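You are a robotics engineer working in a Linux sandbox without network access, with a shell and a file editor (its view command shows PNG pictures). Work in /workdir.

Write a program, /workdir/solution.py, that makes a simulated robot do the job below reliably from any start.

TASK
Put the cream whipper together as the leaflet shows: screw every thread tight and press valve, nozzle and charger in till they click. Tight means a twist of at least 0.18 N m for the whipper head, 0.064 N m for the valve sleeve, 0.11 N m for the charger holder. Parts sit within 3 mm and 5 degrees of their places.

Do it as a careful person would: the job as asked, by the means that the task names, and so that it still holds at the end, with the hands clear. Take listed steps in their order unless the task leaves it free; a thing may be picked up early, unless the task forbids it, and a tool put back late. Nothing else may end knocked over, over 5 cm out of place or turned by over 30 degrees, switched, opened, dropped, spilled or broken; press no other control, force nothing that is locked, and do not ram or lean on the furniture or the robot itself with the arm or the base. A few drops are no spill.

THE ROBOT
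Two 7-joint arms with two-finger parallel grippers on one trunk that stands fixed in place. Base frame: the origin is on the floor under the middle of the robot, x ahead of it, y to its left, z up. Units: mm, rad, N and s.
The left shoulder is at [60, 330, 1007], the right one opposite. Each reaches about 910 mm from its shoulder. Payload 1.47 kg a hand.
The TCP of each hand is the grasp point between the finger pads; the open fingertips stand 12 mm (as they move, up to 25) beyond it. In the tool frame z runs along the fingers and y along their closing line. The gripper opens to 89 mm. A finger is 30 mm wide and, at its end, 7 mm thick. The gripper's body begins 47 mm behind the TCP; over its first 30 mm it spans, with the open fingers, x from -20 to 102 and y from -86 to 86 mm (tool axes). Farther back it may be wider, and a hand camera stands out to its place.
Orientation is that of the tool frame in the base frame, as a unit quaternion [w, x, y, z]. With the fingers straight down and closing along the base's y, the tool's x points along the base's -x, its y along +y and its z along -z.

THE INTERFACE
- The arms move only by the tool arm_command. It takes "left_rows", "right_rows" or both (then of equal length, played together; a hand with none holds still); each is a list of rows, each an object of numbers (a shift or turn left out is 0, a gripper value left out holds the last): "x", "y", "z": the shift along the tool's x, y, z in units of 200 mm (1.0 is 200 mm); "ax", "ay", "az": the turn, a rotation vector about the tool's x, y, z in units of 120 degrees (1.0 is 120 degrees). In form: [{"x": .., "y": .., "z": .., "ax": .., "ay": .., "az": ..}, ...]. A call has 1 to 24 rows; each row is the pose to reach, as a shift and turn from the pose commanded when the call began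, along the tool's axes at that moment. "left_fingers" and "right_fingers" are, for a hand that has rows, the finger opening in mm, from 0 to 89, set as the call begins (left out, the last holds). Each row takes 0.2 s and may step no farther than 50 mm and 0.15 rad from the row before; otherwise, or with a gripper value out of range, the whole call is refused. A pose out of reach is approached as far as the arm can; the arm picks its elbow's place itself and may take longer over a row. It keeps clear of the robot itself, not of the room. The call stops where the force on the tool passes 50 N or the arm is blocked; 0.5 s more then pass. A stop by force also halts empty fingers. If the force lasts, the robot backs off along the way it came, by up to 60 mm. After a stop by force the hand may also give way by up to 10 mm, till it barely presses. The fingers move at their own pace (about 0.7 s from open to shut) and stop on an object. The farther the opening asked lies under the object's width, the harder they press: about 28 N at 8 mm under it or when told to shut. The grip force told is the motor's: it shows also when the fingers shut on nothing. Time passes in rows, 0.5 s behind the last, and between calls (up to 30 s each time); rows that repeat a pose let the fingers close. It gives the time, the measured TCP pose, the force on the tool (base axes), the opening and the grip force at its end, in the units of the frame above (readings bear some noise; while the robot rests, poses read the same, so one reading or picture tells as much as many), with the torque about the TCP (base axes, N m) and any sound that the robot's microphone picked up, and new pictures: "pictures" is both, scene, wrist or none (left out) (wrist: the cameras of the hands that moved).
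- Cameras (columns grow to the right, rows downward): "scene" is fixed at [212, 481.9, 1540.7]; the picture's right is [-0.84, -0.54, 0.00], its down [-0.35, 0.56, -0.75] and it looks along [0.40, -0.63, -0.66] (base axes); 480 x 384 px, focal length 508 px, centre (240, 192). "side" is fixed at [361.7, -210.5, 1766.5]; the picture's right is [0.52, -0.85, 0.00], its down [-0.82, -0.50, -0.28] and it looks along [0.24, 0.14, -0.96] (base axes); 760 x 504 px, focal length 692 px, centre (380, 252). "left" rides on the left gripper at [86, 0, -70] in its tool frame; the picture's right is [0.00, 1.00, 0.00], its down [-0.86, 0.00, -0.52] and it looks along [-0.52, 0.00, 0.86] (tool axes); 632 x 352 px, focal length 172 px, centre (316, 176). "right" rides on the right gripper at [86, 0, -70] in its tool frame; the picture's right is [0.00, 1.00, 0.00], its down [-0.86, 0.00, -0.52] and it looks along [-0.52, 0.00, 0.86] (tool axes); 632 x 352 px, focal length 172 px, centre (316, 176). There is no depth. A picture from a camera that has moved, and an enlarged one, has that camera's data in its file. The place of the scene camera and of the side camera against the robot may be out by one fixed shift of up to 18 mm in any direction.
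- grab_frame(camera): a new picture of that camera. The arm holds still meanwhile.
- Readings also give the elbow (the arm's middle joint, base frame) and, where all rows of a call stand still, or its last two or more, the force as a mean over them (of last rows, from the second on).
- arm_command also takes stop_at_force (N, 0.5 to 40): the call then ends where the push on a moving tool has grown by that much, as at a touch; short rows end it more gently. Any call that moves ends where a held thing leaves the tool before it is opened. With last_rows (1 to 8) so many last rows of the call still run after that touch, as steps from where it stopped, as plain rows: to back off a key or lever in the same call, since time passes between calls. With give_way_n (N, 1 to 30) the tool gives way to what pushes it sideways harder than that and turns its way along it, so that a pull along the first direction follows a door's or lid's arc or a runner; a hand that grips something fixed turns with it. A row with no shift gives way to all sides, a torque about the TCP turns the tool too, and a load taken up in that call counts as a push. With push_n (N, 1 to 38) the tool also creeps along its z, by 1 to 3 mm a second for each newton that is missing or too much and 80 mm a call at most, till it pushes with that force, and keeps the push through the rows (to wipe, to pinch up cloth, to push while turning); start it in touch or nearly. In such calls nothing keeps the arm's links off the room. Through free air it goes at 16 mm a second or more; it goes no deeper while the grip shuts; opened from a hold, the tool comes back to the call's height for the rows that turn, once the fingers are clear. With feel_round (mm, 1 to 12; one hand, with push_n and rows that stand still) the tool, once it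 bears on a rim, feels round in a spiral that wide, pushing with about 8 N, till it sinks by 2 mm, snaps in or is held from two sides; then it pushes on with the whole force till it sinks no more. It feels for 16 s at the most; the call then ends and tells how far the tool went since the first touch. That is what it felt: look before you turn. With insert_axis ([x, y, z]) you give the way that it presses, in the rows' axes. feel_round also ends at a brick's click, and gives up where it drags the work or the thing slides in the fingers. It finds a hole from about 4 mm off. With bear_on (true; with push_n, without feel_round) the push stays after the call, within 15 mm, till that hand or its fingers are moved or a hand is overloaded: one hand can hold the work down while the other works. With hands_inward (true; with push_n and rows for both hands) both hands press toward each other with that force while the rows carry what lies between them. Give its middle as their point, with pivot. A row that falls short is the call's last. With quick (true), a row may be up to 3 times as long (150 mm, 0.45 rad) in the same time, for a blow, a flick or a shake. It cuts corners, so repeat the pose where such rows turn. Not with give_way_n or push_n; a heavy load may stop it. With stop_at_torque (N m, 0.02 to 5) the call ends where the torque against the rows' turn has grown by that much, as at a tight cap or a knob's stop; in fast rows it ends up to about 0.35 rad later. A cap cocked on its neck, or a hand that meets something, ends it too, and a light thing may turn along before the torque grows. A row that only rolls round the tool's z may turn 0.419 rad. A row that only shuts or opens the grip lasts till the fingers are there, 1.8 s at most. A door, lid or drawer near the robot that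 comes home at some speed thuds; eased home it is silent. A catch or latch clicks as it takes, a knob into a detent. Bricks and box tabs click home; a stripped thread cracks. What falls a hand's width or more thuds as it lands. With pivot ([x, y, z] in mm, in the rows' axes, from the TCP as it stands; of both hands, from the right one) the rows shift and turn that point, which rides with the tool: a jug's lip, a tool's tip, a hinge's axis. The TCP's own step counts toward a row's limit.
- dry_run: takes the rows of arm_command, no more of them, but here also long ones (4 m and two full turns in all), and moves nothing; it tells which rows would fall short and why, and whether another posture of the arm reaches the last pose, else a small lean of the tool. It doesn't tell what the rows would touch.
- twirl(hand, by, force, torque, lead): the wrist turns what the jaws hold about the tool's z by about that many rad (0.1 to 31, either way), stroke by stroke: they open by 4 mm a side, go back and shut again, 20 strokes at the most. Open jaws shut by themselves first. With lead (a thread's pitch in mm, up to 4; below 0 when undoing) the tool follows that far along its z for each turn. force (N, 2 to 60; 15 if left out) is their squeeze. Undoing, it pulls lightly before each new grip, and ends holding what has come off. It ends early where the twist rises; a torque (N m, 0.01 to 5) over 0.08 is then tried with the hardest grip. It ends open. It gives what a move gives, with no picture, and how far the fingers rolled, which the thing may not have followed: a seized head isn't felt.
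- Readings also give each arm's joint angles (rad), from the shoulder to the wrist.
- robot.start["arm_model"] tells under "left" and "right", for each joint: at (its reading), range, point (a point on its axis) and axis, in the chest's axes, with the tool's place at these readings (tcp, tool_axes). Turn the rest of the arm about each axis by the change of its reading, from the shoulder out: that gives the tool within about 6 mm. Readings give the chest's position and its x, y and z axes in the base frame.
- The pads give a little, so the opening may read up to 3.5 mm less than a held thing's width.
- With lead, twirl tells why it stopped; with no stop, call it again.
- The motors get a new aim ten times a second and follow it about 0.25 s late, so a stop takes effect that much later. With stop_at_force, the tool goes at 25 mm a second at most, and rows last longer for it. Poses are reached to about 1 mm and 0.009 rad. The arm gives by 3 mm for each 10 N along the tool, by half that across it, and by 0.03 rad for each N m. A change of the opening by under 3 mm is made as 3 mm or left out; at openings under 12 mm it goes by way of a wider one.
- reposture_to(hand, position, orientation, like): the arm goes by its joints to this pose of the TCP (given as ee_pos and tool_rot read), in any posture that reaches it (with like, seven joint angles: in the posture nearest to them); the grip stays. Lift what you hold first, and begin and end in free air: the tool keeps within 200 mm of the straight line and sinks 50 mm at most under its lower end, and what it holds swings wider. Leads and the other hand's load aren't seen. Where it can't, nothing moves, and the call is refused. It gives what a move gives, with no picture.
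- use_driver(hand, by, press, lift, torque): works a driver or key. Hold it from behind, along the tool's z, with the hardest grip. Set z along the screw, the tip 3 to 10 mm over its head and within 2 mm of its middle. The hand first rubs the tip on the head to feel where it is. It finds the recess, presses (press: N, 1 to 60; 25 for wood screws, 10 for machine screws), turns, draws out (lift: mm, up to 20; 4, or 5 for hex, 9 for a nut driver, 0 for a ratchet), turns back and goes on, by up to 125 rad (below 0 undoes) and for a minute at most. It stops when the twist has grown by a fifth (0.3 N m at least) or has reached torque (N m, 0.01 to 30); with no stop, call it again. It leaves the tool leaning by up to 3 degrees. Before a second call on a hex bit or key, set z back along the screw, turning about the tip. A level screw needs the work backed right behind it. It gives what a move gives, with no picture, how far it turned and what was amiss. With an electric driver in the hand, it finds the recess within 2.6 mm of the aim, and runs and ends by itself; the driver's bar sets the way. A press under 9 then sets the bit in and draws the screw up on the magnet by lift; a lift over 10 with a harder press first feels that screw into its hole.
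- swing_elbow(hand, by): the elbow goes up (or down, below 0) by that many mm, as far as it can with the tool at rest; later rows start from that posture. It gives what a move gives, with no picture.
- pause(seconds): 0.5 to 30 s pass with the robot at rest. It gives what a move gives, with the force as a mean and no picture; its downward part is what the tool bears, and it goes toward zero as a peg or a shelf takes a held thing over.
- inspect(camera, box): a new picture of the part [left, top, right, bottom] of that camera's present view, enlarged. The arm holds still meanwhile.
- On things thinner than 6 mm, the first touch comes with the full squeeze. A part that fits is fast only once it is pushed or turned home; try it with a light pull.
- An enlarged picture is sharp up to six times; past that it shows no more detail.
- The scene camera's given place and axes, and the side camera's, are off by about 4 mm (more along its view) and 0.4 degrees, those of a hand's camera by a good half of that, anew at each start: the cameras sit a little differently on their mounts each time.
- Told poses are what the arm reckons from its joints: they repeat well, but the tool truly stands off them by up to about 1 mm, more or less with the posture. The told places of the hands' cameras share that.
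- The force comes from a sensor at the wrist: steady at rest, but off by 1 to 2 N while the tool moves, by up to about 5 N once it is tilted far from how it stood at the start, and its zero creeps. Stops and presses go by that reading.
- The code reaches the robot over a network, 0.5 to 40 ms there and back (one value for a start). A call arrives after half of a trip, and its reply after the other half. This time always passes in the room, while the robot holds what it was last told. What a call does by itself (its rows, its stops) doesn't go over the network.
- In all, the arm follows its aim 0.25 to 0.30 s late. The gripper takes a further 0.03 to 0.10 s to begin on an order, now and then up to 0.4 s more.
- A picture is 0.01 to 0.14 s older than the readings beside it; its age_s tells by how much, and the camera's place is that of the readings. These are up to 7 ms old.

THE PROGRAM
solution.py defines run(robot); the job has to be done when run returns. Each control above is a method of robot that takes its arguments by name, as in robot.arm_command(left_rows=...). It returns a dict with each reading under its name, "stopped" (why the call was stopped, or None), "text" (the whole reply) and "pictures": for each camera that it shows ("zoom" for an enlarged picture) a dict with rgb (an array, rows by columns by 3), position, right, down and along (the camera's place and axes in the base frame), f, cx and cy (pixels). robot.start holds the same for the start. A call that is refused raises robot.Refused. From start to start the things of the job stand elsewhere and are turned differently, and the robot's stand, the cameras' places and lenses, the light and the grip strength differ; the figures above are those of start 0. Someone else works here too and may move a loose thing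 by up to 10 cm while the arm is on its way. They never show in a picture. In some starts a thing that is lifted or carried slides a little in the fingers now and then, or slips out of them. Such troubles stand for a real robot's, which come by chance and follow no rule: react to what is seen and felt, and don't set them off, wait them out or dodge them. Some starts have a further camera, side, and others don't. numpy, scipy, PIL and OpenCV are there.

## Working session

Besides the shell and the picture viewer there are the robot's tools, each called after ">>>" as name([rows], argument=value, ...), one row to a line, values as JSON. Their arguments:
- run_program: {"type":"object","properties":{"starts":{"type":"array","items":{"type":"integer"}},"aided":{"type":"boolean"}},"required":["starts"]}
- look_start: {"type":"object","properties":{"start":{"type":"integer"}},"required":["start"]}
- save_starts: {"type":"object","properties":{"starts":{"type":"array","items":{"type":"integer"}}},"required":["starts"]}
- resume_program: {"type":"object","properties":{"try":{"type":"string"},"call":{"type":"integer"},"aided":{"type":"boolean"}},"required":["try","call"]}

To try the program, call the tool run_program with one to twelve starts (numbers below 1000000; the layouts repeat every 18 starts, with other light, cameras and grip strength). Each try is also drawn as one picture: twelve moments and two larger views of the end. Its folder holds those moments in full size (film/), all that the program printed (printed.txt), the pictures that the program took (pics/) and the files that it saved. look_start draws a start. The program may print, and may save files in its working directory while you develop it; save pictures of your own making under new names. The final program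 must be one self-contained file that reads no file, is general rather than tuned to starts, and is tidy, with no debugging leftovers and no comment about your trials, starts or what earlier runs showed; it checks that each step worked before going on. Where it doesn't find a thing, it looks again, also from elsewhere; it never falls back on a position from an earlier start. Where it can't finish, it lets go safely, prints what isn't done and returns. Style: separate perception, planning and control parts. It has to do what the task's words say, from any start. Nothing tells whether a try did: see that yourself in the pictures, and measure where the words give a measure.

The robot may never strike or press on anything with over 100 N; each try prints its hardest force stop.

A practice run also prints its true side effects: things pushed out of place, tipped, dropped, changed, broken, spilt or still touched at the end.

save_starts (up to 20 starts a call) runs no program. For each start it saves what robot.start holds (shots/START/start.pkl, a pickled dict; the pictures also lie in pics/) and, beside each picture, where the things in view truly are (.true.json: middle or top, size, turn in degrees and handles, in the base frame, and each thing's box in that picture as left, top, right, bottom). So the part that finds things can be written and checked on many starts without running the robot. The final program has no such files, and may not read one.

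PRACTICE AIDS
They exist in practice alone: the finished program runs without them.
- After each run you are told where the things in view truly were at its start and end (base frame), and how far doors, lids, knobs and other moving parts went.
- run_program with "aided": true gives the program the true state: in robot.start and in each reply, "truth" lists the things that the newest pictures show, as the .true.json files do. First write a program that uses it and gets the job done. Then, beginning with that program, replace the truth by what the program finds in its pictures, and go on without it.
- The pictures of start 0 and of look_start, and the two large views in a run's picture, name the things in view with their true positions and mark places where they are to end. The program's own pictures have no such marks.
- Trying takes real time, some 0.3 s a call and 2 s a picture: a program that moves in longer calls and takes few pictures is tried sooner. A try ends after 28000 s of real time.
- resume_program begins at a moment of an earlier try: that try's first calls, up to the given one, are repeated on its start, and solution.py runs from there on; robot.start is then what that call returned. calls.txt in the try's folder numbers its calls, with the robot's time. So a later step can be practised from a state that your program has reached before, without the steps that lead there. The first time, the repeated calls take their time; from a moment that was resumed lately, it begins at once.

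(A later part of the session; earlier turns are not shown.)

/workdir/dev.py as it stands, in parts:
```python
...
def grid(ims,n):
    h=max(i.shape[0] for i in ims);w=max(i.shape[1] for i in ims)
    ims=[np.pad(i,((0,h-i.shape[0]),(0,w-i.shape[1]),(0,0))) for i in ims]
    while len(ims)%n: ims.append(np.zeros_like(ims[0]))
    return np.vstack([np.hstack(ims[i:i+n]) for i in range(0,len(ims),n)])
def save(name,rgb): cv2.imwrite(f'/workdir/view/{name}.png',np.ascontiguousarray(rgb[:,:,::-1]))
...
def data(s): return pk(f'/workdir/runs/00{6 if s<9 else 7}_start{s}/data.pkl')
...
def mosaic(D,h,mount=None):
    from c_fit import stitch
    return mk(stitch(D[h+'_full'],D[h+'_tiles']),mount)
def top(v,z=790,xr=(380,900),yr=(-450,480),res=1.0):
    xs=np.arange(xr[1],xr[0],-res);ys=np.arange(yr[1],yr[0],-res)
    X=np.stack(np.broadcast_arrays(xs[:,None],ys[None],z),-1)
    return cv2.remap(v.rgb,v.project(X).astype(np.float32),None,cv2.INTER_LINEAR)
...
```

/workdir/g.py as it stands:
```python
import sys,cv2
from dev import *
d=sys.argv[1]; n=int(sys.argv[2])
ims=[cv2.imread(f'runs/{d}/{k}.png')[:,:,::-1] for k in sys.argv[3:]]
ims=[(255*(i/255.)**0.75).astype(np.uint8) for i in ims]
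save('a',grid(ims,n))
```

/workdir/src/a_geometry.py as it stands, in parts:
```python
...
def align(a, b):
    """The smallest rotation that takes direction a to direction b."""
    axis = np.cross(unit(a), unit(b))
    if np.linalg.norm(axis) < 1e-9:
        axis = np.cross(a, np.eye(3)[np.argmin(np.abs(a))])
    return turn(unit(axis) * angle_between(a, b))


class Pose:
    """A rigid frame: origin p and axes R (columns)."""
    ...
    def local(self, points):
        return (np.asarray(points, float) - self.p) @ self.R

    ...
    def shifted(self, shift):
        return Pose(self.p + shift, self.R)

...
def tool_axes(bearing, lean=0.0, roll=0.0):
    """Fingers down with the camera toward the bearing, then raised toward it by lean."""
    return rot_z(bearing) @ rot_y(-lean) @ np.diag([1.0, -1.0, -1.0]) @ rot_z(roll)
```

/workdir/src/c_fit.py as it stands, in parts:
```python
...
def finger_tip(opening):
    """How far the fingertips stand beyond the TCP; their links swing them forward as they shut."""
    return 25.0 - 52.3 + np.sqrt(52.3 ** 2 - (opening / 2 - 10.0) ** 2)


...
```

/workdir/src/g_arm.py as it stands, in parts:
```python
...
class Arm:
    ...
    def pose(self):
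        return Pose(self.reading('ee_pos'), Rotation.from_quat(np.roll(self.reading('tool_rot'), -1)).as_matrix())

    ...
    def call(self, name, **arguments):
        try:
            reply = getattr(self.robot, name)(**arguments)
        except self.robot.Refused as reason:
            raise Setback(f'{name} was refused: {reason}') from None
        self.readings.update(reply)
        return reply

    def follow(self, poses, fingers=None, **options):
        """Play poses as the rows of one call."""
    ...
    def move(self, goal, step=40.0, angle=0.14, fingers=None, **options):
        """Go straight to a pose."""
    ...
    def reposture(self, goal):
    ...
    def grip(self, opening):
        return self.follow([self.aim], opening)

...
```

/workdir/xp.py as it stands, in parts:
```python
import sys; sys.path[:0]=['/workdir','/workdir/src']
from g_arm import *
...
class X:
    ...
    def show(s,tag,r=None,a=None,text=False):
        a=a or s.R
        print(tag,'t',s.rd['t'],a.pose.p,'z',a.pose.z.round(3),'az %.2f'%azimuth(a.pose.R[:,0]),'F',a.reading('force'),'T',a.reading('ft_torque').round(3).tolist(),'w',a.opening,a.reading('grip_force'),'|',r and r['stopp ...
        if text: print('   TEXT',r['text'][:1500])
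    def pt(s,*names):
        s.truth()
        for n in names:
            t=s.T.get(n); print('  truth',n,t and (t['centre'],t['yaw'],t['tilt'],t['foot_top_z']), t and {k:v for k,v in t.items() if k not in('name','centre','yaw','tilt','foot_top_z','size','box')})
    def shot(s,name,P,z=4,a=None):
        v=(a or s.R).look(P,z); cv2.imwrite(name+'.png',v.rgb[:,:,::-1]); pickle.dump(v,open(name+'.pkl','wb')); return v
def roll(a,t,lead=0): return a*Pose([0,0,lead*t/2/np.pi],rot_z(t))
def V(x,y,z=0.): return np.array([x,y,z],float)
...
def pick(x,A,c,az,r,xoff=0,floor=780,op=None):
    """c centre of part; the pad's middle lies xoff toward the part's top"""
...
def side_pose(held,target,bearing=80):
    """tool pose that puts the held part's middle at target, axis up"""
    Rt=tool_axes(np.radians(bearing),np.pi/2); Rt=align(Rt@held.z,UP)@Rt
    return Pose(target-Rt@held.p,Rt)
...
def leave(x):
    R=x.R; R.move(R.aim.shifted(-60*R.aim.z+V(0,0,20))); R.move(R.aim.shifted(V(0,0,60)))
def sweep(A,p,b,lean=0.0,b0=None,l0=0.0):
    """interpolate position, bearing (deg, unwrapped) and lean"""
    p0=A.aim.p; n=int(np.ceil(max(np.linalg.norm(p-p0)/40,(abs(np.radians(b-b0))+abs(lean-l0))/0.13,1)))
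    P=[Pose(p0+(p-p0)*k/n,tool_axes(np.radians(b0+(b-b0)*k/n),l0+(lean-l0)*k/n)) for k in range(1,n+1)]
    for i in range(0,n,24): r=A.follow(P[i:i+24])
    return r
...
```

>>> resume_program(try="024_start3", call=253, aided=true)

```text
start 3: the program ran to its end; ended at 427 s after 18 calls; force stops 0; side effects: whip bottle is still touched; whip charger is still touched; picture: runs/025_start3/film.png
truly, at the start (base frame, mm): whipper bottle middle [711.0, -235.0, 847.0], turned -111.0 degrees; red seal middle [662.0, -58.0, 795.0], turned 132.0 degrees; whipper head middle [664.0, -138.0, 800.0], turned 89.0 degrees; blue valve middle [511.0, 136.0, 787.0], turned 127.0 degrees; valve sleeve middle [618.0, 160.0, 791.0], turned -20.0 degrees; star nozzle middle [531.0, 66.0, 788.0], turned -8.0 degrees; cream charger middle [671.0, 179.0, 789.0], turned -131.0 degrees; charger holder middle [556.0, -113.0, 794.0], turned -127.0 degrees; whipper parts board middle [645.0, 27.0, 794.0], turned -89.0 degrees
truly, at the end (base frame, mm): whipper bottle middle [587.0, -316.0, 848.0], turned 88.0 degrees; whipper head middle [596.0, -314.0, 920.0], turned -80.0 degrees; valve sleeve middle [584.0, -300.0, 946.0], turned 20.0 degrees; star nozzle middle [584.0, -299.0, 974.0], turned 58.0 degrees; cream charger middle [579.0, -408.0, 999.0], turned 23.0 degrees; charger holder middle [556.0, -113.0, 794.0], turned -127.0 degrees; leaflet middle [905.0, -215.0, 913.0], turned -90.0 degrees; whipper parts board middle [645.0, 27.0, 794.0], turned -89.0 degrees; teaspoon middle [892.0, -526.0, 834.0], turned -75.0 degrees; small black cup middle [898.0, -555.0, 808.0], turned -90.0 degrees; kitchen scale tare button middle [804.0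, 65.0, 799.0], slid to -0.0 (shut 0.0, open 2.0)
truly, parts that move: kitchen scale tare button slides from 0 (shut) to 2 (open) mm: -0 at the start, -0 to -0 on the way, -0 at the end; blender speed dial turns from 0 (shut) to 135 (open) degrees: 0 at the start, 0 to 0 on the way, 0 at the end
  truth charger ([683.0, 89.0, 799.0], 19.0, 90, [788.0, 810.0]) {}
  truth head ([596.0, -314.0, 920.0], -80.0, 0, [900.0, 940.0]) {}
  truth holder ([556.0, -113.0, 794.0], -127.0, 90, [775.0, 813.0]) {}
  truth bottle ([587.0, -316.0, 848.0], 89.0, 0, [780.0, 915.0]) {}
lean 12.000000000000002 [ 0.17  0.12 -0.98]
above t 409.9 [675.6  96.3 877.6] z [ 0.17  0.12 -0.98] az 1.91 F [ 0.2  0.4 -0.4] T [-0.08, 0.01, -0.01] w 31.9 0.1 | None | {}
down t 413.7 [675.7  95.9 820.2] z [ 0.18  0.12 -0.98] az 1.90 F [-0.8 -0.4  2.7] T [-0.06, -0.05, -0.02] w 31.9 0.1 | None | {}
grip t 414.7 [676.6  96.2 821.9] z [ 0.18  0.12 -0.98] az 1.90 F [1.5 1.  3.2] T [-0.06, -0.04, 0.0] w 17.6 24.8 | None | {}
  truth charger ([684.0, 89.0, 799.0], 19.0, 90, [788.0, 811.0]) {}
lift t 415.7 [675.4  95.9 863.2] z [ 0.18  0.12 -0.98] az 1.90 F [ 0.4  0.5 -1.2] T [-0.05, 0.04, -0.01] w 17.6 25.2 | None | {}
  truth charger ([683.0, 88.0, 841.0], 19.0, 90, [829.0, 852.0]) {}
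w0 t 417.3 [660.7 -40.1 865.7] z [-0.  0. -1.] az 1.57 F [ 0.5  0.2 -0.4] T [-0.03, 0.07, 0.0] w 17.6 24.7 | None | {}
w1 t 419.2 [ 701.8 -199.4  865.1] z [-0.01  0.   -1.  ] az 0.79 F [ 0.4  0.5 -0.3] T [-0.06, 0.08, -0.01] w 17.6 25.0 | None | {}
w2 t 421.2 [ 702.2 -399.9  865.2] z [-0. -0. -1.] az 0.01 F [ 0.4  0.5 -0.7] T [-0.07, 0.07, -0.01] w 17.6 25.2 | None | {}
w3 t 424.0 [ 620.2 -450.4  930.3] z [ 0.  0. -1.] az 1.39 F [ 0.2  0.1 -1. ] T [-0.02, 0.04, -0.02] w 17.6 24.8 | None | {}
  truth charger ([618.0, -461.0, 908.0], -12.0, 93, [894.0, 922.0]) {}
  truth head ([596.0, -314.0, 920.0], -80.0, 0, [900.0, 940.0]) {}
side t 427.3 [ 575.6 -430.2 1010.6] z [ 0.18  0.98 -0.  ] az 1.48 F [ 0.3  0.3 -0.6] T [0.0, -0.02, 0.02] w 17.6 25.2 | None | {}
  truth charger ([579.0, -408.0, 999.0], 23.0, 3, [966.0, 1033.0]) {}
  truth head ([596.0, -314.0, 920.0], -80.0, 0, [900.0, 940.0]) {}
```

```bash
cd /workdir; tail -2 runs/025_start3/calls.txt | cut -c1-100; cat > solution.py <<'EOF'
import sys; sys.path[:0]=['/workdir']
from xp import *
def run(robot):
    x=X(robot,3); R,L=x.R,x.L
    x.pt('charger','head','bottle')
    c=V(*x.T['charger']['centre'])
    held=Pose(R.pose.local(c),align(UP,V(0.998,0,0.058))); print(held.p)
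    b=V(589.6,-330.8,940)
    g=side_pose(held,b+V(0,0,32.5+5)); x.show('over',R.move(g,step=10)); x.pt('charger'); x.shot('v0',b+V(0,0,15),5)
    x.show('down',R.move(R.aim.shifted([0,0,-14]),step=1,stop_at_force=3)); x.pt('charger'); x.shot('v1',b+V(0,0,15),5)
    r=R.follow([R.aim],push_n=12,feel_round=3,insert_axis=[-1,0,0]); x.show('feel',r);  x.pt('charger','head'); x.shot('v2',b+V(0,0,15),5)
    x.show('open',R.grip(32)); x.pt('charger'); x.shot('v3',b+V(0,0,15),5)
    leave(x); R.reposture(Pose(V(650,-250,1100),tool_axes(0))); x.pt('charger','head','bottle')
EOF
```

```text
270 427.3 s grab_frame
271 427.3 s inspect
```

>>> resume_program(try="025_start3", call=271, aided=true)

```text
start 3: the program ran to its end; ended at 442 s after 17 calls; force stops 0; side effects: whip bottle is still touched; picture: runs/026_start3/film.png
truly, at the start (base frame, mm): whipper bottle middle [711.0, -235.0, 847.0], turned -111.0 degrees; red seal middle [662.0, -58.0, 795.0], turned 132.0 degrees; whipper head middle [664.0, -138.0, 800.0], turned 89.0 degrees; blue valve middle [511.0, 136.0, 787.0], turned 127.0 degrees; valve sleeve middle [618.0, 160.0, 791.0], turned -20.0 degrees; star nozzle middle [531.0, 66.0, 788.0], turned -8.0 degrees; cream charger middle [671.0, 179.0, 789.0], turned -131.0 degrees; charger holder middle [556.0, -113.0, 794.0], turned -127.0 degrees; whipper parts board middle [645.0, 27.0, 794.0], turned -89.0 degrees
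truly, at the end (base frame, mm): whipper bottle middle [587.0, -316.0, 848.0], turned 88.0 degrees; whipper head middle [595.0, -314.0, 920.0], turned -80.0 degrees; valve sleeve middle [584.0, -300.0, 946.0], turned 20.0 degrees; star nozzle middle [584.0, -299.0, 974.0], turned 57.0 degrees; cream charger middle [587.0, -326.0, 966.0], turned 29.0 degrees; charger holder middle [556.0, -113.0, 794.0], turned -127.0 degrees; leaflet middle [905.0, -215.0, 913.0], turned -90.0 degrees; whipper parts board middle [645.0, 27.0, 794.0], turned -89.0 degrees; teaspoon middle [892.0, -526.0, 834.0], turned -75.0 degrees; small black cup middle [898.0, -555.0, 808.0], turned -90.0 degrees; kitchen scale tare button middle [804.0, 65.0, 799.0], slid to -0.0 (shut 0.0, open 2.0)
truly, parts that move: blender speed dial turns from 0 (shut) to 135 (open) degrees: 0 at the start, 0 to 0 on the way, 0 at the end; kitchen scale tare button slides from 0 (shut) to 2 (open) mm: -0 at the start, -0 to -0 on the way, -0 at the end
  truth charger ([579.0, -407.0, 999.0], 23.0, 2, [966.0, 1032.0]) {}
  truth head ([596.0, -314.0, 920.0], -80.0, 0, [900.0, 940.0]) {}
  truth bottle ([587.0, -316.0, 848.0], 88.0, 0, [780.0, 915.0]) {}
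[-11.4   -0.5   23.79]
over t 429.6 [ 585.9 -353.7  987.4] z [0.17 0.98 0.06] az -1.82 F [ 0.5  0.3 -0.8] T [0.04, -0.04, 0.04] w 17.6 25.1 | None | {}
  truth charger ([590.0, -330.0, 978.0], 24.0, 1, [945.0, 1010.0]) {}
down t 431.8 [ 585.3 -353.9  982.1] z [0.17 0.98 0.06] az -1.80 F [-0.3  0.7 -0.8] T [0.08, -0.01, -0.01] w 17.6 24.2 | stopped in row 8 (right hand): the force on the tool changed by as much as was asked; the commanded pose now lies on the row's line, as far along as t | {}
  truth charger ([589.0, -330.0, 972.0], 24.0, 1, [940.0, 1005.0]) {}
feel t 435.4 [ 584.8 -355.2  972.7] z [0.16 0.98 0.1 ] az -1.84 F [0.4 0.6 0.8] T [-0.01, 0.0, 0.06] w 17.6 24.9 | stopped in row 1 (right hand): it sank and bears again, or is held from two sides; the commanded pose is now the measured one | {'the right tool went since the first touch': [-1.2, -1.5, -7.3], 'heard': 'snap'}
  truth charger ([589.0, -331.0, 964.0], 24.0, 3, [931.0, 997.0]) {}
  truth head ([595.0, -314.0, 920.0], -80.0, 0, [900.0, 940.0]) {}
open t 436.5 [ 584.7 -355.1  972.6] z [0.16 0.98 0.1 ] az -1.84 F [ 0.8  0.7 -0.1] T [-0.01, -0.02, 0.07] w 31.9 0.0 | None | {}
  truth charger ([589.0, -331.0, 964.0], 24.0, 3, [931.0, 997.0]) {}
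  truth charger ([587.0, -326.0, 966.0], 29.0, 8, [932.0, 999.0]) {}
  truth head ([595.0, -314.0, 920.0], -80.0, 0, [900.0, 940.0]) {}
  truth bottle ([587.0, -316.0, 848.0], 88.0, 0, [780.0, 915.0]) {}
```

```bash
cd /workdir; python g.py 026_start3 2 v0 v1 v2 v3; cat runs/026_start3/calls.txt | tail -19 | cut -c1-150; ls runs/026_start3/film
```

```text
270 427.4 s grab_frame
271 427.4 s inspect
272 427.4 s grab_frame
273 429.6 s arm_command
274 429.6 s grab_frame
275 429.7 s inspect
276 431.8 s arm_command
277 431.8 s grab_frame
278 431.8 s inspect
279 435.4 s arm_command
280 435.4 s grab_frame
281 435.5 s inspect
282 436.5 s arm_command
283 436.5 s grab_frame
284 436.5 s inspect
285 437.5 s arm_command
286 438.5 s arm_command
287 441.9 s reposture_to
288 442.0 s grab_frame
00_408s.png
01_427s.png
02_427s.png
03_430s.png
04_432s.png
05_432s.png
06_435s.png
07_435s.png
08_436s.png
09_442s.png
10_442s.png
11_442s.png
```

View /workdir/view/a.png

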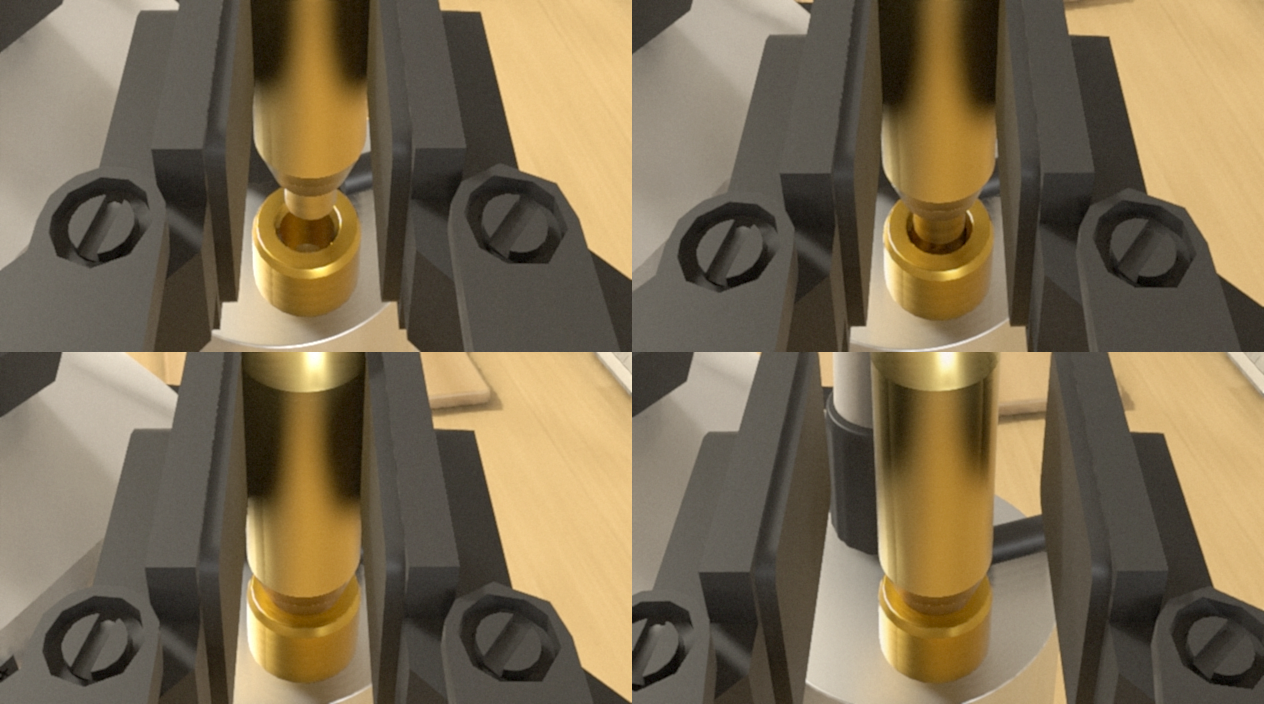

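View /workdir/runs/026_start3/film.png

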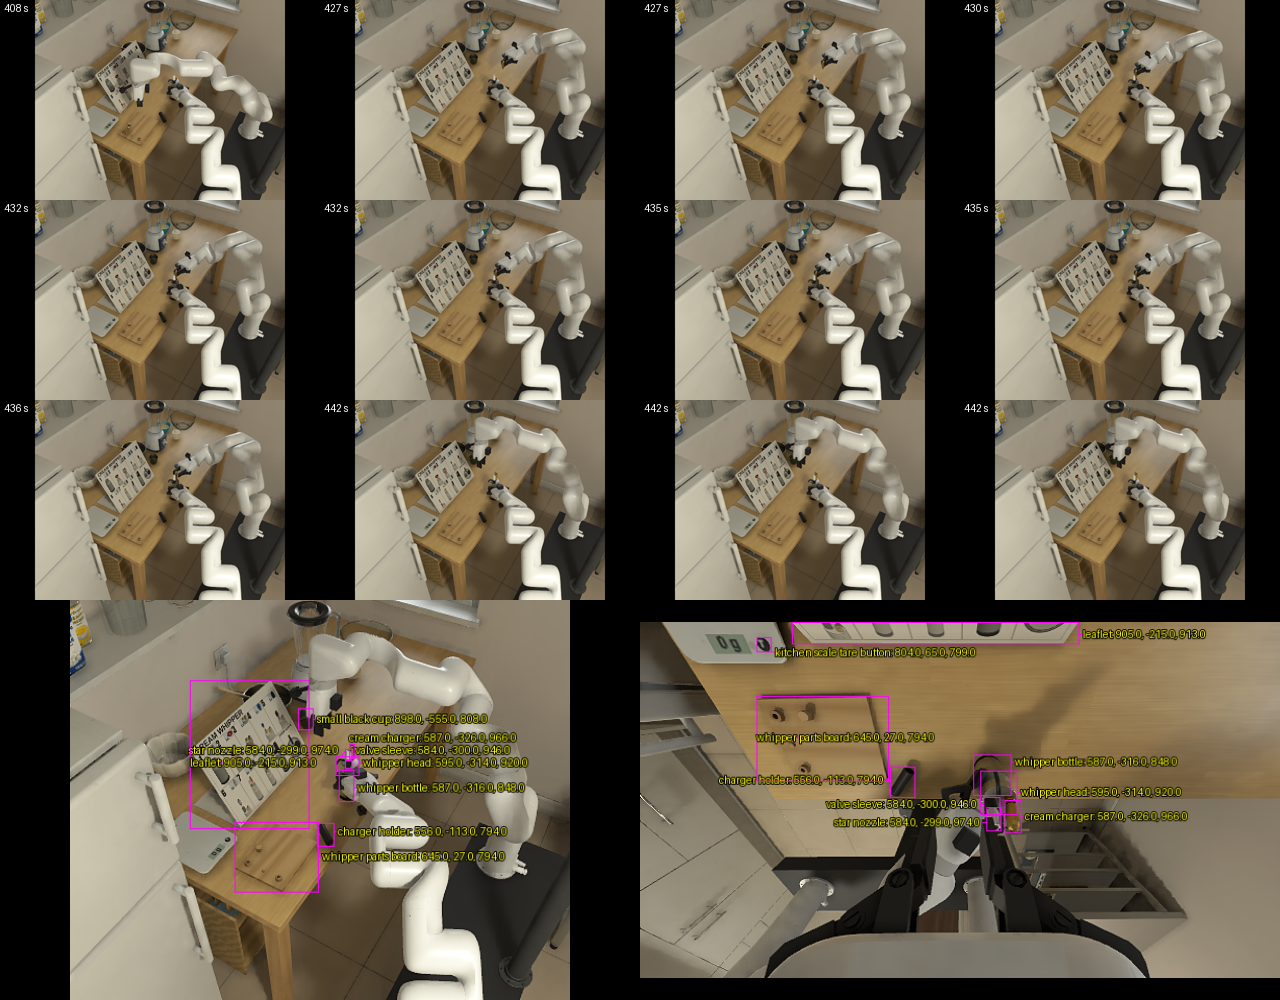

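```bash
cd /workdir; cat > solution.py <<'EOF'
import sys; sys.path[:0]=['/workdir']
from xp import *
def run(robot):
    x=X(robot,3); R,L=x.R,x.L
    x.pt('charger')
    R.move(R.aim.shifted(-60*R.aim.z),step=10); x.pt('charger'); x.shot('v0',V(589,-331,960),5)
    R.call('pause',seconds=3); x.pt('charger')
    R.move(R.aim.shifted(V(0,-30,90))); x.pt('charger')
    sweep(R,V(600,-450,1080),80,0,b0=80,l0=np.pi/2); x.pt('charger')
    sweep(R,V(700,-300,1080),100,0,b0=80); sweep(R,V(600,-130,1000),143,0,b0=100); x.pt('charger','holder')
    c=V(*x.T['holder']['centre'])
    held=pick(x,R,c,143,13.3,xoff=12)
    x.pt('holder'); x.shot('v1',c+V(0,0,45),3)
    x.show('w1',sweep(R,V(700,-200,865),70,b0=143))
    x.show('w2',sweep(R,V(700,-400,865),0,b0=70))
    x.show('w3',sweep(R,V(620,-450,930),80,b0=0))
    x.show('side',sweep(R,V(575,-430,1050),80,np.pi/2,b0=80)); x.pt('charger','holder')
    x.shot('v2',R.pose.p,3)
EOF
```

```text
(no output)
```

>>> resume_program(try="026_start3", call=284, aided=true)

```text
start 3: the program crashed; ended at 443 s after 9 calls; force stops 0; side effects: whip bottle is still touched; picture: runs/027_start3/film.png
truly, at the start (base frame, mm): whipper bottle middle [711.0, -235.0, 847.0], turned -111.0 degrees; red seal middle [662.0, -58.0, 795.0], turned 132.0 degrees; whipper head middle [664.0, -138.0, 800.0], turned 89.0 degrees; blue valve middle [511.0, 136.0, 787.0], turned 127.0 degrees; valve sleeve middle [618.0, 160.0, 791.0], turned -20.0 degrees; star nozzle middle [531.0, 66.0, 788.0], turned -8.0 degrees; cream charger middle [671.0, 179.0, 789.0], turned -131.0 degrees; charger holder middle [556.0, -113.0, 794.0], turned -127.0 degrees; whipper parts board middle [645.0, 27.0, 794.0], turned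 -89.0 degrees
truly, at the end (base frame, mm): whipper bottle middle [587.0, -316.0, 847.0], turned 88.0 degrees; whipper head middle [595.0, -314.0, 920.0], turned -80.0 degrees; valve sleeve middle [584.0, -300.0, 946.0], turned 20.0 degrees; star nozzle middle [584.0, -299.0, 974.0], turned 58.0 degrees; cream charger middle [589.0, -331.0, 964.0], turned 24.0 degrees; charger holder middle [556.0, -113.0, 794.0], turned -127.0 degrees; leaflet middle [905.0, -215.0, 913.0], turned -90.0 degrees; whipper parts board middle [645.0, 27.0, 794.0], turned -89.0 degrees; teaspoon middle [892.0, -526.0, 834.0], turned -75.0 degrees; small black cup middle [898.0, -555.0, 808.0], turned -90.0 degrees; kitchen scale tare button middle [804.0, 65.0, 799.0], slid to -0.0 (shut 0.0, open 2.0)
truly, parts that move: kitchen scale tare button slides from 0 (shut) to 2 (open) mm: -0 at the start, -0 to -0 on the way, -0 at the end
  truth charger ([589.0, -331.0, 964.0], 24.0, 3, [931.0, 997.0]) {}
  truth charger ([589.0, -331.0, 964.0], 24.0, 3, [931.0, 997.0]) {}
  truth charger ([589.0, -331.0, 964.0], 24.0, 3, [931.0, 997.0]) {}
  truth charger ([589.0, -331.0, 964.0], 24.0, 3, [931.0, 997.0]) {}
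Traceback (most recent call last):
  File "solution.py", line 9, in run
    sweep(R,V(600,-450,1080),80,0,b0=80,l0=np.pi/2); x.pt('charger')
    ~~~~~^^^^^^^^^^^^^^^^^^^^^^^^^^^^^^^^^^^^^^^^^^
  File "/workdir/xp.py", line 54, in sweep
    for i in range(0,n,24): r=A.follow(P[i:i+24])
                              ~~~~~~~~^^^^^^^^^^^
  File "/workdir/src/g_arm.py", line 47, in follow
    reply = self.call('arm_command', **options)
  File "/workdir/src/g_arm.py", line 33, in call
    raise Setback(f'{name} was refused: {reason}') from None
g_arm.Setback: arm_command was refused: row 1 steps farther than a row can; nothing moved
```

```bash
cd /workdir; python - <<'EOF'
s=open('solution.py').read()
s=s.replace("    sweep(R,V(600,-450,1080),80,0,b0=80,l0=np.pi/2)","    R.move(Pose(R.aim.p,tool_axes(np.radians(80),np.pi/2))); sweep(R,V(600,-450,1080),80,0,b0=80,l0=np.pi/2)")
s=s.replace("; x.pt('charger'); x.shot('v0',V(589,-331,960),5)\n    R.call('pause',seconds=3); x.pt('charger')","")
open('solution.py','w').write(s)
EOF
```

```text
(no output)
```

>>> resume_program(try="026_start3", call=284, aided=true)

```text
start 3: the program ran to its end; ended at 463 s after 22 calls; force stops 0; side effects: whip bottle is still touched; whip holder is still touched; picture: runs/028_start3/film.png
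truly, at the start (base frame, mm): whipper bottle middle [711.0, -235.0, 847.0], turned -111.0 degrees; red seal middle [662.0, -58.0, 795.0], turned 132.0 degrees; whipper head middle [664.0, -138.0, 800.0], turned 89.0 degrees; blue valve middle [511.0, 136.0, 787.0], turned 127.0 degrees; valve sleeve middle [618.0, 160.0, 791.0], turned -20.0 degrees; star nozzle middle [531.0, 66.0, 788.0], turned -8.0 degrees; cream charger middle [671.0, 179.0, 789.0], turned -131.0 degrees; charger holder middle [556.0, -113.0, 794.0], turned -127.0 degrees; whipper parts board middle [645.0, 27.0, 794.0], turned -89.0 degrees
truly, at the end (base frame, mm): whipper bottle middle [587.0, -316.0, 847.0], turned 88.0 degrees; whipper head middle [595.0, -314.0, 920.0], turned -80.0 degrees; valve sleeve middle [584.0, -300.0, 946.0], turned 20.0 degrees; star nozzle middle [584.0, -299.0, 974.0], turned 57.0 degrees; cream charger middle [589.0, -331.0, 964.0], turned 24.0 degrees; charger holder middle [577.0, -418.0, 1039.0], turned -153.0 degrees; leaflet middle [905.0, -215.0, 913.0], turned -90.0 degrees; whipper parts board middle [645.0, 27.0, 794.0], turned -89.0 degrees; teaspoon middle [892.0, -526.0, 834.0], turned -75.0 degrees; small black cup middle [898.0, -555.0, 808.0], turned -90.0 degrees; kitchen scale tare button middle [804.0, 65.0, 799.0], slid to -0.0 (shut 0.0, open 2.0)
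truly, parts that move: kitchen scale tare button slides from 0 (shut) to 2 (open) mm: -0 at the start, -0 to -0 on the way, -0 at the end; blender speed dial turns from 0 (shut) to 135 (open) degrees: 0 at the start, 0 to 0 on the way, 0 at the end
  truth charger ([589.0, -331.0, 964.0], 24.0, 3, [931.0, 997.0]) {}
  truth charger ([589.0, -331.0, 964.0], 24.0, 3, [931.0, 997.0]) {}
  truth charger ([589.0, -331.0, 964.0], 24.0, 3, [931.0, 997.0]) {}
  truth charger ([589.0, -331.0, 964.0], 24.0, 3, [931.0, 997.0]) {}
  truth holder ([556.0, -113.0, 794.0], -127.0, 90, [775.0, 813.0]) {}
above t 448.5 [ 546.8 -105.1  896.6] z [-0. -0. -1.] az 2.50 F [0.4 0.6 0.1] T [-0.08, 0.06, -0.01] w 31.9 0.0 | None | {}
grip t 450.6 [ 546.6 -105.5  806.7] z [-0. -0. -1.] az 2.50 F [0.7 0.5 0.7] T [-0.05, 0.13, -0.01] w 26.3 24.0 | None | {}
lift t 451.6 [ 546.4 -105.9  850.6] z [-0. -0. -1.] az 2.50 F [ 0.2  0.3 -1.1] T [-0.05, 0.05, -0.02] w 26.3 23.5 | None | {}
  truth holder ([556.0, -113.0, 838.0], -127.0, 90, [819.0, 857.0]) {}
w1 t 454.2 [ 700.1 -199.7  864.2] z [-0. -0. -1.] az 1.23 F [ 0.5  0.7 -0.9] T [-0.12, 0.08, -0.01] w 26.3 23.5 | None | {}
w2 t 456.8 [ 699.9 -399.   864.5] z [-0.  0. -1.] az 0.00 F [ 0.4  0.6 -0.4] T [-0.07, 0.07, 0.0] w 26.3 23.7 | None | {}
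w3 t 459.7 [ 619.8 -450.3  930.5] z [ 0.  0. -1.] az 1.39 F [ 0.4  0.3 -0.6] T [-0.05, 0.08, -0.01] w 26.3 23.5 | None | {}
side t 463.0 [ 574.8 -430.8 1050.9] z [0.17 0.98 0.  ] az 0.00 F [ 0.5  0.8 -0.7] T [0.04, -0.01, 0.02] w 26.3 23.4 | None | {}
  truth charger ([589.0, -331.0, 964.0], 24.0, 3, [931.0, 997.0]) {}
  truth holder ([577.0, -418.0, 1039.0], -153.0, 0, [1001.0, 1076.0]) {}
```

```bash
cd /workdir; tail -1 runs/028_start3/calls.txt;  cat > solution.py <<'EOF'
import sys; sys.path[:0]=['/workdir']
from xp import *
def run(robot):
    x=X(robot,3); R,L=x.R,x.L
    x.pt('holder')
    c=V(*x.T['holder']['centre'])
    held=Pose(R.pose.local(c),align(UP,V(1,0,0))); print(held.p)
    b=V(589.3,-331,997)
    g=side_pose(held,b+V(0,0,37.5+5)); x.show('over',R.move(g,step=10)); x.pt('holder'); x.shot('v0',b+V(0,0,0),4)
    x.show('down',R.move(R.aim.shifted([0,0,-50]),step=3,stop_at_force=3)); x.pt('holder','charger'); x.shot('v1',b+V(0,0,-40),5)
    x.show('down',R.move(R.aim.shifted([0,0,-35]),step=2,stop_at_force=3)); x.pt('holder','charger'); x.shot('v2',b+V(0,0,-50),5)
    x.show('open',R.grip(42)); x.pt('holder','charger'); x.shot('v3',b+V(0,0,-50),5)
EOF
```

```text
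306 463.1 s inspect
```

>>> resume_program(try="028_start3", call=306, aided=true)

```text
start 3: the program ran to its end; ended at 474 s after 13 calls; force stops 0; side effects: whip bottle is still touched; picture: runs/029_start3/film.png
truly, at the start (base frame, mm): whipper bottle middle [711.0, -235.0, 847.0], turned -111.0 degrees; red seal middle [662.0, -58.0, 795.0], turned 132.0 degrees; whipper head middle [664.0, -138.0, 800.0], turned 89.0 degrees; blue valve middle [511.0, 136.0, 787.0], turned 127.0 degrees; valve sleeve middle [618.0, 160.0, 791.0], turned -20.0 degrees; star nozzle middle [531.0, 66.0, 788.0], turned -8.0 degrees; cream charger middle [671.0, 179.0, 789.0], turned -131.0 degrees; charger holder middle [556.0, -113.0, 794.0], turned -127.0 degrees; whipper parts board middle [645.0, 27.0, 794.0], turned -89.0 degrees
truly, at the end (base frame, mm): whipper bottle middle [587.0, -316.0, 848.0], turned 88.0 degrees; whipper head middle [595.0, -314.0, 920.0], turned -80.0 degrees; valve sleeve middle [584.0, -300.0, 946.0], turned 20.0 degrees; star nozzle middle [584.0, -300.0, 974.0], turned 57.0 degrees; cream charger middle [589.0, -330.0, 964.0], turned 24.0 degrees; charger holder middle [589.0, -330.0, 972.0], turned -152.0 degrees; leaflet middle [905.0, -215.0, 913.0], turned -90.0 degrees; whipper parts board middle [645.0, 27.0, 794.0], turned -89.0 degrees; teaspoon middle [892.0, -526.0, 834.0], turned -75.0 degrees; small black cup middle [898.0, -555.0, 808.0], turned -90.0 degrees; kitchen scale tare button middle [804.0, 65.0, 799.0], slid to -0.0 (shut 0.0, open 2.0)
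truly, parts that move: kitchen scale tare button slides from 0 (shut) to 2 (open) mm: -0 at the start, -0 to -0 on the way, -0 at the end; blender speed dial turns from 0 (shut) to 135 (open) degrees: 0 at the start, 0 to 0 on the way, 0 at the end
  truth holder ([577.0, -418.0, 1039.0], -153.0, 0, [1001.0, 1076.0]) {}
[-11.89  -0.02  13.21]
over t 465.5 [ 587.  -342.9 1050.5] z [ 0.18  0.98 -0.  ] az 1.48 F [ 0.3  0.4 -0.6] T [0.01, -0.01, 0.0] w 26.3 24.1 | None | {}
  truth holder ([589.0, -330.0, 1038.0], -152.0, 0, [1001.0, 1076.0]) {}
down t 469.6 [ 587.  -343.  1000.2] z [0.17 0.98 0.  ] az 0.00 F [ 0.3  0.4 -0.7] T [0.02, -0.01, 0.02] w 26.3 24.1 | None | {}
  truth holder ([589.0, -330.0, 988.0], -152.0, 0, [950.0, 1026.0]) {}
  truth charger ([589.0, -331.0, 964.0], 24.0, 2, [931.0, 997.0]) {}
down t 472.4 [ 587.  -342.7  983.8] z [0.17 0.98 0.  ] az 0.00 F [ 0.4  0.7 -0.2] T [0.08, -0.05, 0.03] w 26.3 23.8 | stopped in row 11 (right hand): the force on the tool changed by as much as was asked; the commanded pose now lies on the row's line, as far along as  | {}
  truth holder ([589.0, -330.0, 972.0], -152.0, 0, [934.0, 1009.0]) {}
  truth charger ([589.0, -330.0, 964.0], 24.0, 1, [931.0, 996.0]) {}
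open t 473.5 [ 587.  -342.7  983.8] z [0.17 0.98 0.  ] az 0.00 F [ 0.4  0.6 -0.6] T [0.07, -0.02, 0.01] w 42.3 0.1 | None | {}
  truth holder ([589.0, -330.0, 972.0], -152.0, 0, [934.0, 1009.0]) {}
  truth charger ([589.0, -330.0, 964.0], 24.0, 1, [931.0, 996.0]) {}
```

```bash
cd /workdir; tail -1 runs/029_start3/calls.txt;  cat > solution.py <<'EOF'
import sys; sys.path[:0]=['/workdir']
from xp import *
def run(robot):
    x=X(robot,3); R,L=x.R,x.L
    R.move(R.aim.shifted(-50*R.aim.z),step=10); R.move(Pose(R.aim.p+V(0,-20,90),tool_axes(np.radians(80),np.pi/2)))
    sweep(R,V(600,-400,1090),80,0,b0=80,l0=np.pi/2)
    b=V(589.3,-330.5); top=1009
    sweep(R,b+V(0,0,1070),140,0,b0=80); R.grip(38)
    z=997+finger_tip(26.3)
    R.move(Pose(b+V(0,0,z),R.aim.R),step=10); x.pt('holder','nozzle')
    for k in range(6):
        x.show('grip',R.grip(16))
        P=[roll(R.aim,0.3*i,lead=2) for i in range(1,17)]
        r=R.follow(P,stop_at_torque=0.09); x.show('turn',r); x.pt('holder')
        if r['stopped']:
            for j in range(5):
                r=R.follow([roll(R.aim,0.05*i) for i in (1,2,3,3,3)]); x.show('tight',r)
            x.pt('holder','nozzle','charger','head'); break
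        R.grip(38); a=R.aim
        R.follow([roll(a,-0.4*i) for i in range(1,13)])
        R.move(Pose(b+V(0,0,max(z-1.5*(k+1),994+finger_tip(26.3))),R.aim.R))
    R.grip(45); x.shot('v0',b+V(0,0,1000),4); R.move(R.aim.shifted(V(0,0,60)));x.pt('holder','nozzle','charger','head')
EOF
```

```text
319 473.6 s inspect
```

>>> resume_program(try="029_start3", call=319, aided=true)

```text
start 3: the program ran to its end; ended at 529 s after 38 calls; force stops 0; side effects: whip bottle is still touched; picture: runs/030_start3/film.png
truly, at the start (base frame, mm): whipper bottle middle [711.0, -235.0, 847.0], turned -111.0 degrees; red seal middle [662.0, -58.0, 795.0], turned 132.0 degrees; whipper head middle [664.0, -138.0, 800.0], turned 89.0 degrees; blue valve middle [511.0, 136.0, 787.0], turned 127.0 degrees; valve sleeve middle [618.0, 160.0, 791.0], turned -20.0 degrees; star nozzle middle [531.0, 66.0, 788.0], turned -8.0 degrees; cream charger middle [671.0, 179.0, 789.0], turned -131.0 degrees; charger holder middle [556.0, -113.0, 794.0], turned -127.0 degrees; whipper parts board middle [645.0, 27.0, 794.0], turned -89.0 degrees
truly, at the end (base frame, mm): whipper bottle middle [586.0, -316.0, 848.0], turned 86.0 degrees; whipper head middle [595.0, -315.0, 920.0], turned -83.0 degrees; valve sleeve middle [584.0, -300.0, 946.0], turned 17.0 degrees; star nozzle middle [585.0, -300.0, 974.0], turned 55.0 degrees; cream charger middle [588.0, -331.0, 964.0], turned 21.0 degrees; charger holder middle [588.0, -330.0, 966.0], turned -155.0 degrees; leaflet middle [905.0, -215.0, 913.0], turned -90.0 degrees; whipper parts board middle [645.0, 27.0, 794.0], turned -89.0 degrees; teaspoon middle [892.0, -526.0, 834.0], turned -75.0 degrees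; small black cup middle [898.0, -555.0, 808.0], turned -90.0 degrees; kitchen scale tare button middle [804.0, 65.0, 799.0], slid to -0.0 (shut 0.0, open 2.0)
truly, parts that move: kitchen scale tare button slides from 0 (shut) to 2 (open) mm: -0 at the start, -0 to -0 on the way, -0 at the end
0.07, 0.01, -0.01] w 26.9 25.8 | None | {}
turn t 489.9 [ 589.6 -330.2 1020.3] z [-0.  0. -1.] az -2.36 F [-0.1  1.3 -0.1] T [-0.05, 0.02, 0.01] w 26.9 26.3 | None | {}
  truth holder ([589.0, -330.0, 970.0], -67.0, 0, [932.0, 1008.0]) {}
grip t 495.7 [ 589.5 -330.5 1020.1] z [ 0.  0. -1.] az 2.45 F [0.3 0.8 0.1] T [-0.09, 0.04, -0.01] w 26.9 28.1 | None | {}
turn t 499.9 [ 589.7 -330.1 1018.8] z [-0.  0. -1.] az -2.35 F [ 0.8  1.2 -0.4] T [-0.08, 0.11, -0.02] w 26.9 27.5 | None | {}
  truth holder ([589.0, -330.0, 969.0], 18.0, 0, [931.0, 1006.0]) {}
grip t 505.6 [ 589.6 -330.5 1019.4] z [ 0.  0. -1.] az 2.45 F [0.5 0.5 0.1] T [-0.05, 0.06, -0.01] w 26.9 27.9 | None | {}
turn t 509.4 [ 589.9 -329.8 1017.7] z [-0.  0. -1.] az -2.36 F [-0.3  1.2  2.7] T [-0.08, 0.1, 0.01] w 26.9 27.9 | None | {}
  truth holder ([589.0, -330.0, 967.0], 103.0, 0, [929.0, 1005.0]) {}
grip t 515.1 [ 589.3 -330.4 1018.8] z [ 0.  0. -1.] az 2.45 F [ 0.5  0.7 -0.2] T [-0.11, 0.08, -0.02] w 26.9 27.3 | None | {}
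turn t 519.1 [ 589.7 -330.1 1017.2] z [-0.01  0.   -1.  ] az -1.82 F [-0.7  0.5  0. ] T [-0.02, 0.12, -0.15] w 26.9 27.6 | stopped in row 16 (right hand): the torque grew by the amount asked; the commanded pose is now the measured one | {}
  truth holder ([590.0, -330.0, 966.0], -149.0, 0, [928.0, 1003.0]) {}
tight t 520.7 [ 589.7 -329.9 1017.2] z [-0.01  0.   -1.  ] az -1.96 F [ 0.5  0.1 -0.3] T [-0.09, 0.08, 0.28] w 26.9 26.2 | None | {}
tight t 522.3 [ 589.8 -330.  1017.2] z [-0.  0. -1.] az -2.11 F [ 0.7  0.2 -0.3] T [-0.07, 0.09, 0.2] w 26.9 27.1 | None | {}
tight t 523.9 [ 590.  -329.7 1017.2] z [-0.  0. -1.] az -2.27 F [0.3 0.1 0. ] T [-0.06, 0.05, 0.12] w 26.9 27.1 | None | {}
tight t 525.4 [ 589.6 -330.  1017.2] z [ 0.  0. -1.] az -2.41 F [ 1.1  0.  -0.2] T [-0.03, 0.09, 0.17] w 26.3 26.4 | None | {}
tight t 527.0 [ 589.5 -330.  1017.2] z [ 0.  0. -1.] az -2.56 F [ 0.2  0.3 -0.4] T [-0.04, 0.04, 0.24] w 26.9 27.4 | None | {}
  truth holder ([588.0, -331.0, 966.0], -155.0, 0, [928.0, 1003.0]) {}
  truth nozzle ([585.0, -300.0, 974.0], 54.0, 2, [956.0, 993.0]) {}
  truth charger ([588.0, -331.0, 964.0], 21.0, 1, [931.0, 996.0]) {}
  truth head ([595.0, -315.0, 920.0], -83.0, 0, [900.0, 940.0]) {}
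  truth holder ([588.0, -330.0, 966.0], -155.0, 0, [928.0, 1003.0]) {}
  truth nozzle ([585.0, -300.0, 974.0], 55.0, 2, [956.0, 993.0]) {}
  truth charger ([588.0, -331.0, 964.0], 21.0, 1, [931.0, 996.0]) {}
  truth head ([595.0, -315.0, 920.0], -83.0, 0, [900.0, 940.0]) {}
```

```bash
cd /workdir
cat collect1.py; python - <<'EOF'
from dev import *
ims=[]
for s in (6,13):
    D=data(s)
    for h in ('left','right'):
        v=mosaic(D,h); ims.append(top(v,790,(380,900),(-450,480),1.45))
print(v.rgb.shape,v.f,D.keys())
save('a',grid(ims,2))
EOF
```

```text
import sys; sys.path[:0]=['/workdir','/workdir/src']
from base0 import B,R2q,pickle,time
from e_kinematics import *
np.set_printoptions(precision=3,suppress=True)
def run(robot):
    b=B(robot); s=robot.start
    K={h:Kinematics(s['arm_model'][h],Pose(s['chest position'],np.array(s['chest axes']).T)) for h in('left','right')}
    def go(h,p,R):
        q=K[h].inverse(Pose(p,R))
        if q is None: print('no ik',h,p); return None
        try: return b.call('reposture_to',hand=h,position=[float(v) for v in p],orientation=R2q(R),like=[float(v) for v in q])
        except robot.Refused as e: print('refused',e)
    D={}
    def shot(h,box):
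        r=b.call('inspect',camera=h,box=[float(v) for v in box]); p=r['pictures']['zoom']; p['tcp']=b.pose(h); p['w']=b.r[h+'_grip_width']; 
        for t in r.get('truth',[]): T[t['name'].split()[-1]]=t
        return p
    def at(h,X,z):
        u,v=b.proj(b.cam(h),X); w,hh=316/z,176/z; u=np.clip(u,w,632-w); v=np.clip(v,hh,352-hh); return shot(h,[u-w,v-hh,u+w,v+hh])
    T={}
    go('left',[380,260,1155],tool_axes(0,0.35))
    go('right',[455,-150,1155],tool_axes(0,0.35))
    go('left',[455,130,1155],tool_axes(0,0.35))
    for h in('right','left'):
        z=4.4;w,hh=632/z,352/z
        D[h+'_full']=shot(h,[0,0,632,352])
        D[h+'_tiles']=[shot(h,[316+(i-1.5)*w,j*hh,316+(i-.5)*w,(j+1)*hh]) for j in range(3) for i in range(3)]
        D[h+'_fingers']=[]
        for f in (89,30):
            b.grip(h,f); p,R=b.pose(h)
            D[h+'_fingers']+=[at(h,p+R@[0,sg*f/2,5 if f==89 else 15],4) for sg in ((1,-1) if f==89 else (0,))]
        b.grip(h,89)
    D['truth']=dict(T)
    for h,o in(('right','left'),('left','right')):
        go(o,[330,K[o].shoulder[1],1120],tool_axes(0,0.2))
        n=min(['seal','valve','nozzle'],key=lambda n:np.linalg.norm(np.array(T[n]['centre'])-K[h].shoulder) if n in T else 1e9)
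        X=np.array(T[n]['centre']); az=azimuth(X-K[h].shoulder); D[h+'_cal']=[];D[h+'_target']=n
        for bearing,lean,roll,off,dist in [(0,0.4,0,0.4,270),(1.5,0,0,0.4,270),(-1.5,0,0,0.4,270),(-2.6,0,0,0.4,270),(2.6,0,0,0.4,270),(0,0.9,0,0.3,300),(0,0.3,0,0.1,420),(0,0.6,1.2,0.3,300)]:
            R=tool_axes(az+bearing,lean,roll); ray=R@[-np.sin(off),0,np.cos(off)]
            p=X-ray*dist-R@[86,0,-70]
            if go(h,p,R): D[h+'_cal'].append(at(h,X,6))
    pickle.dump(D,open('data.pkl','wb'))
(1056, 1896, 3) 757.4 dict_keys(['right_full', 'right_tiles', 'right_fingers', 'left_full', 'left_tiles', 'left_fingers', 'truth', 'right_cal', 'right_target', 'left_cal', 'left_target'])
```

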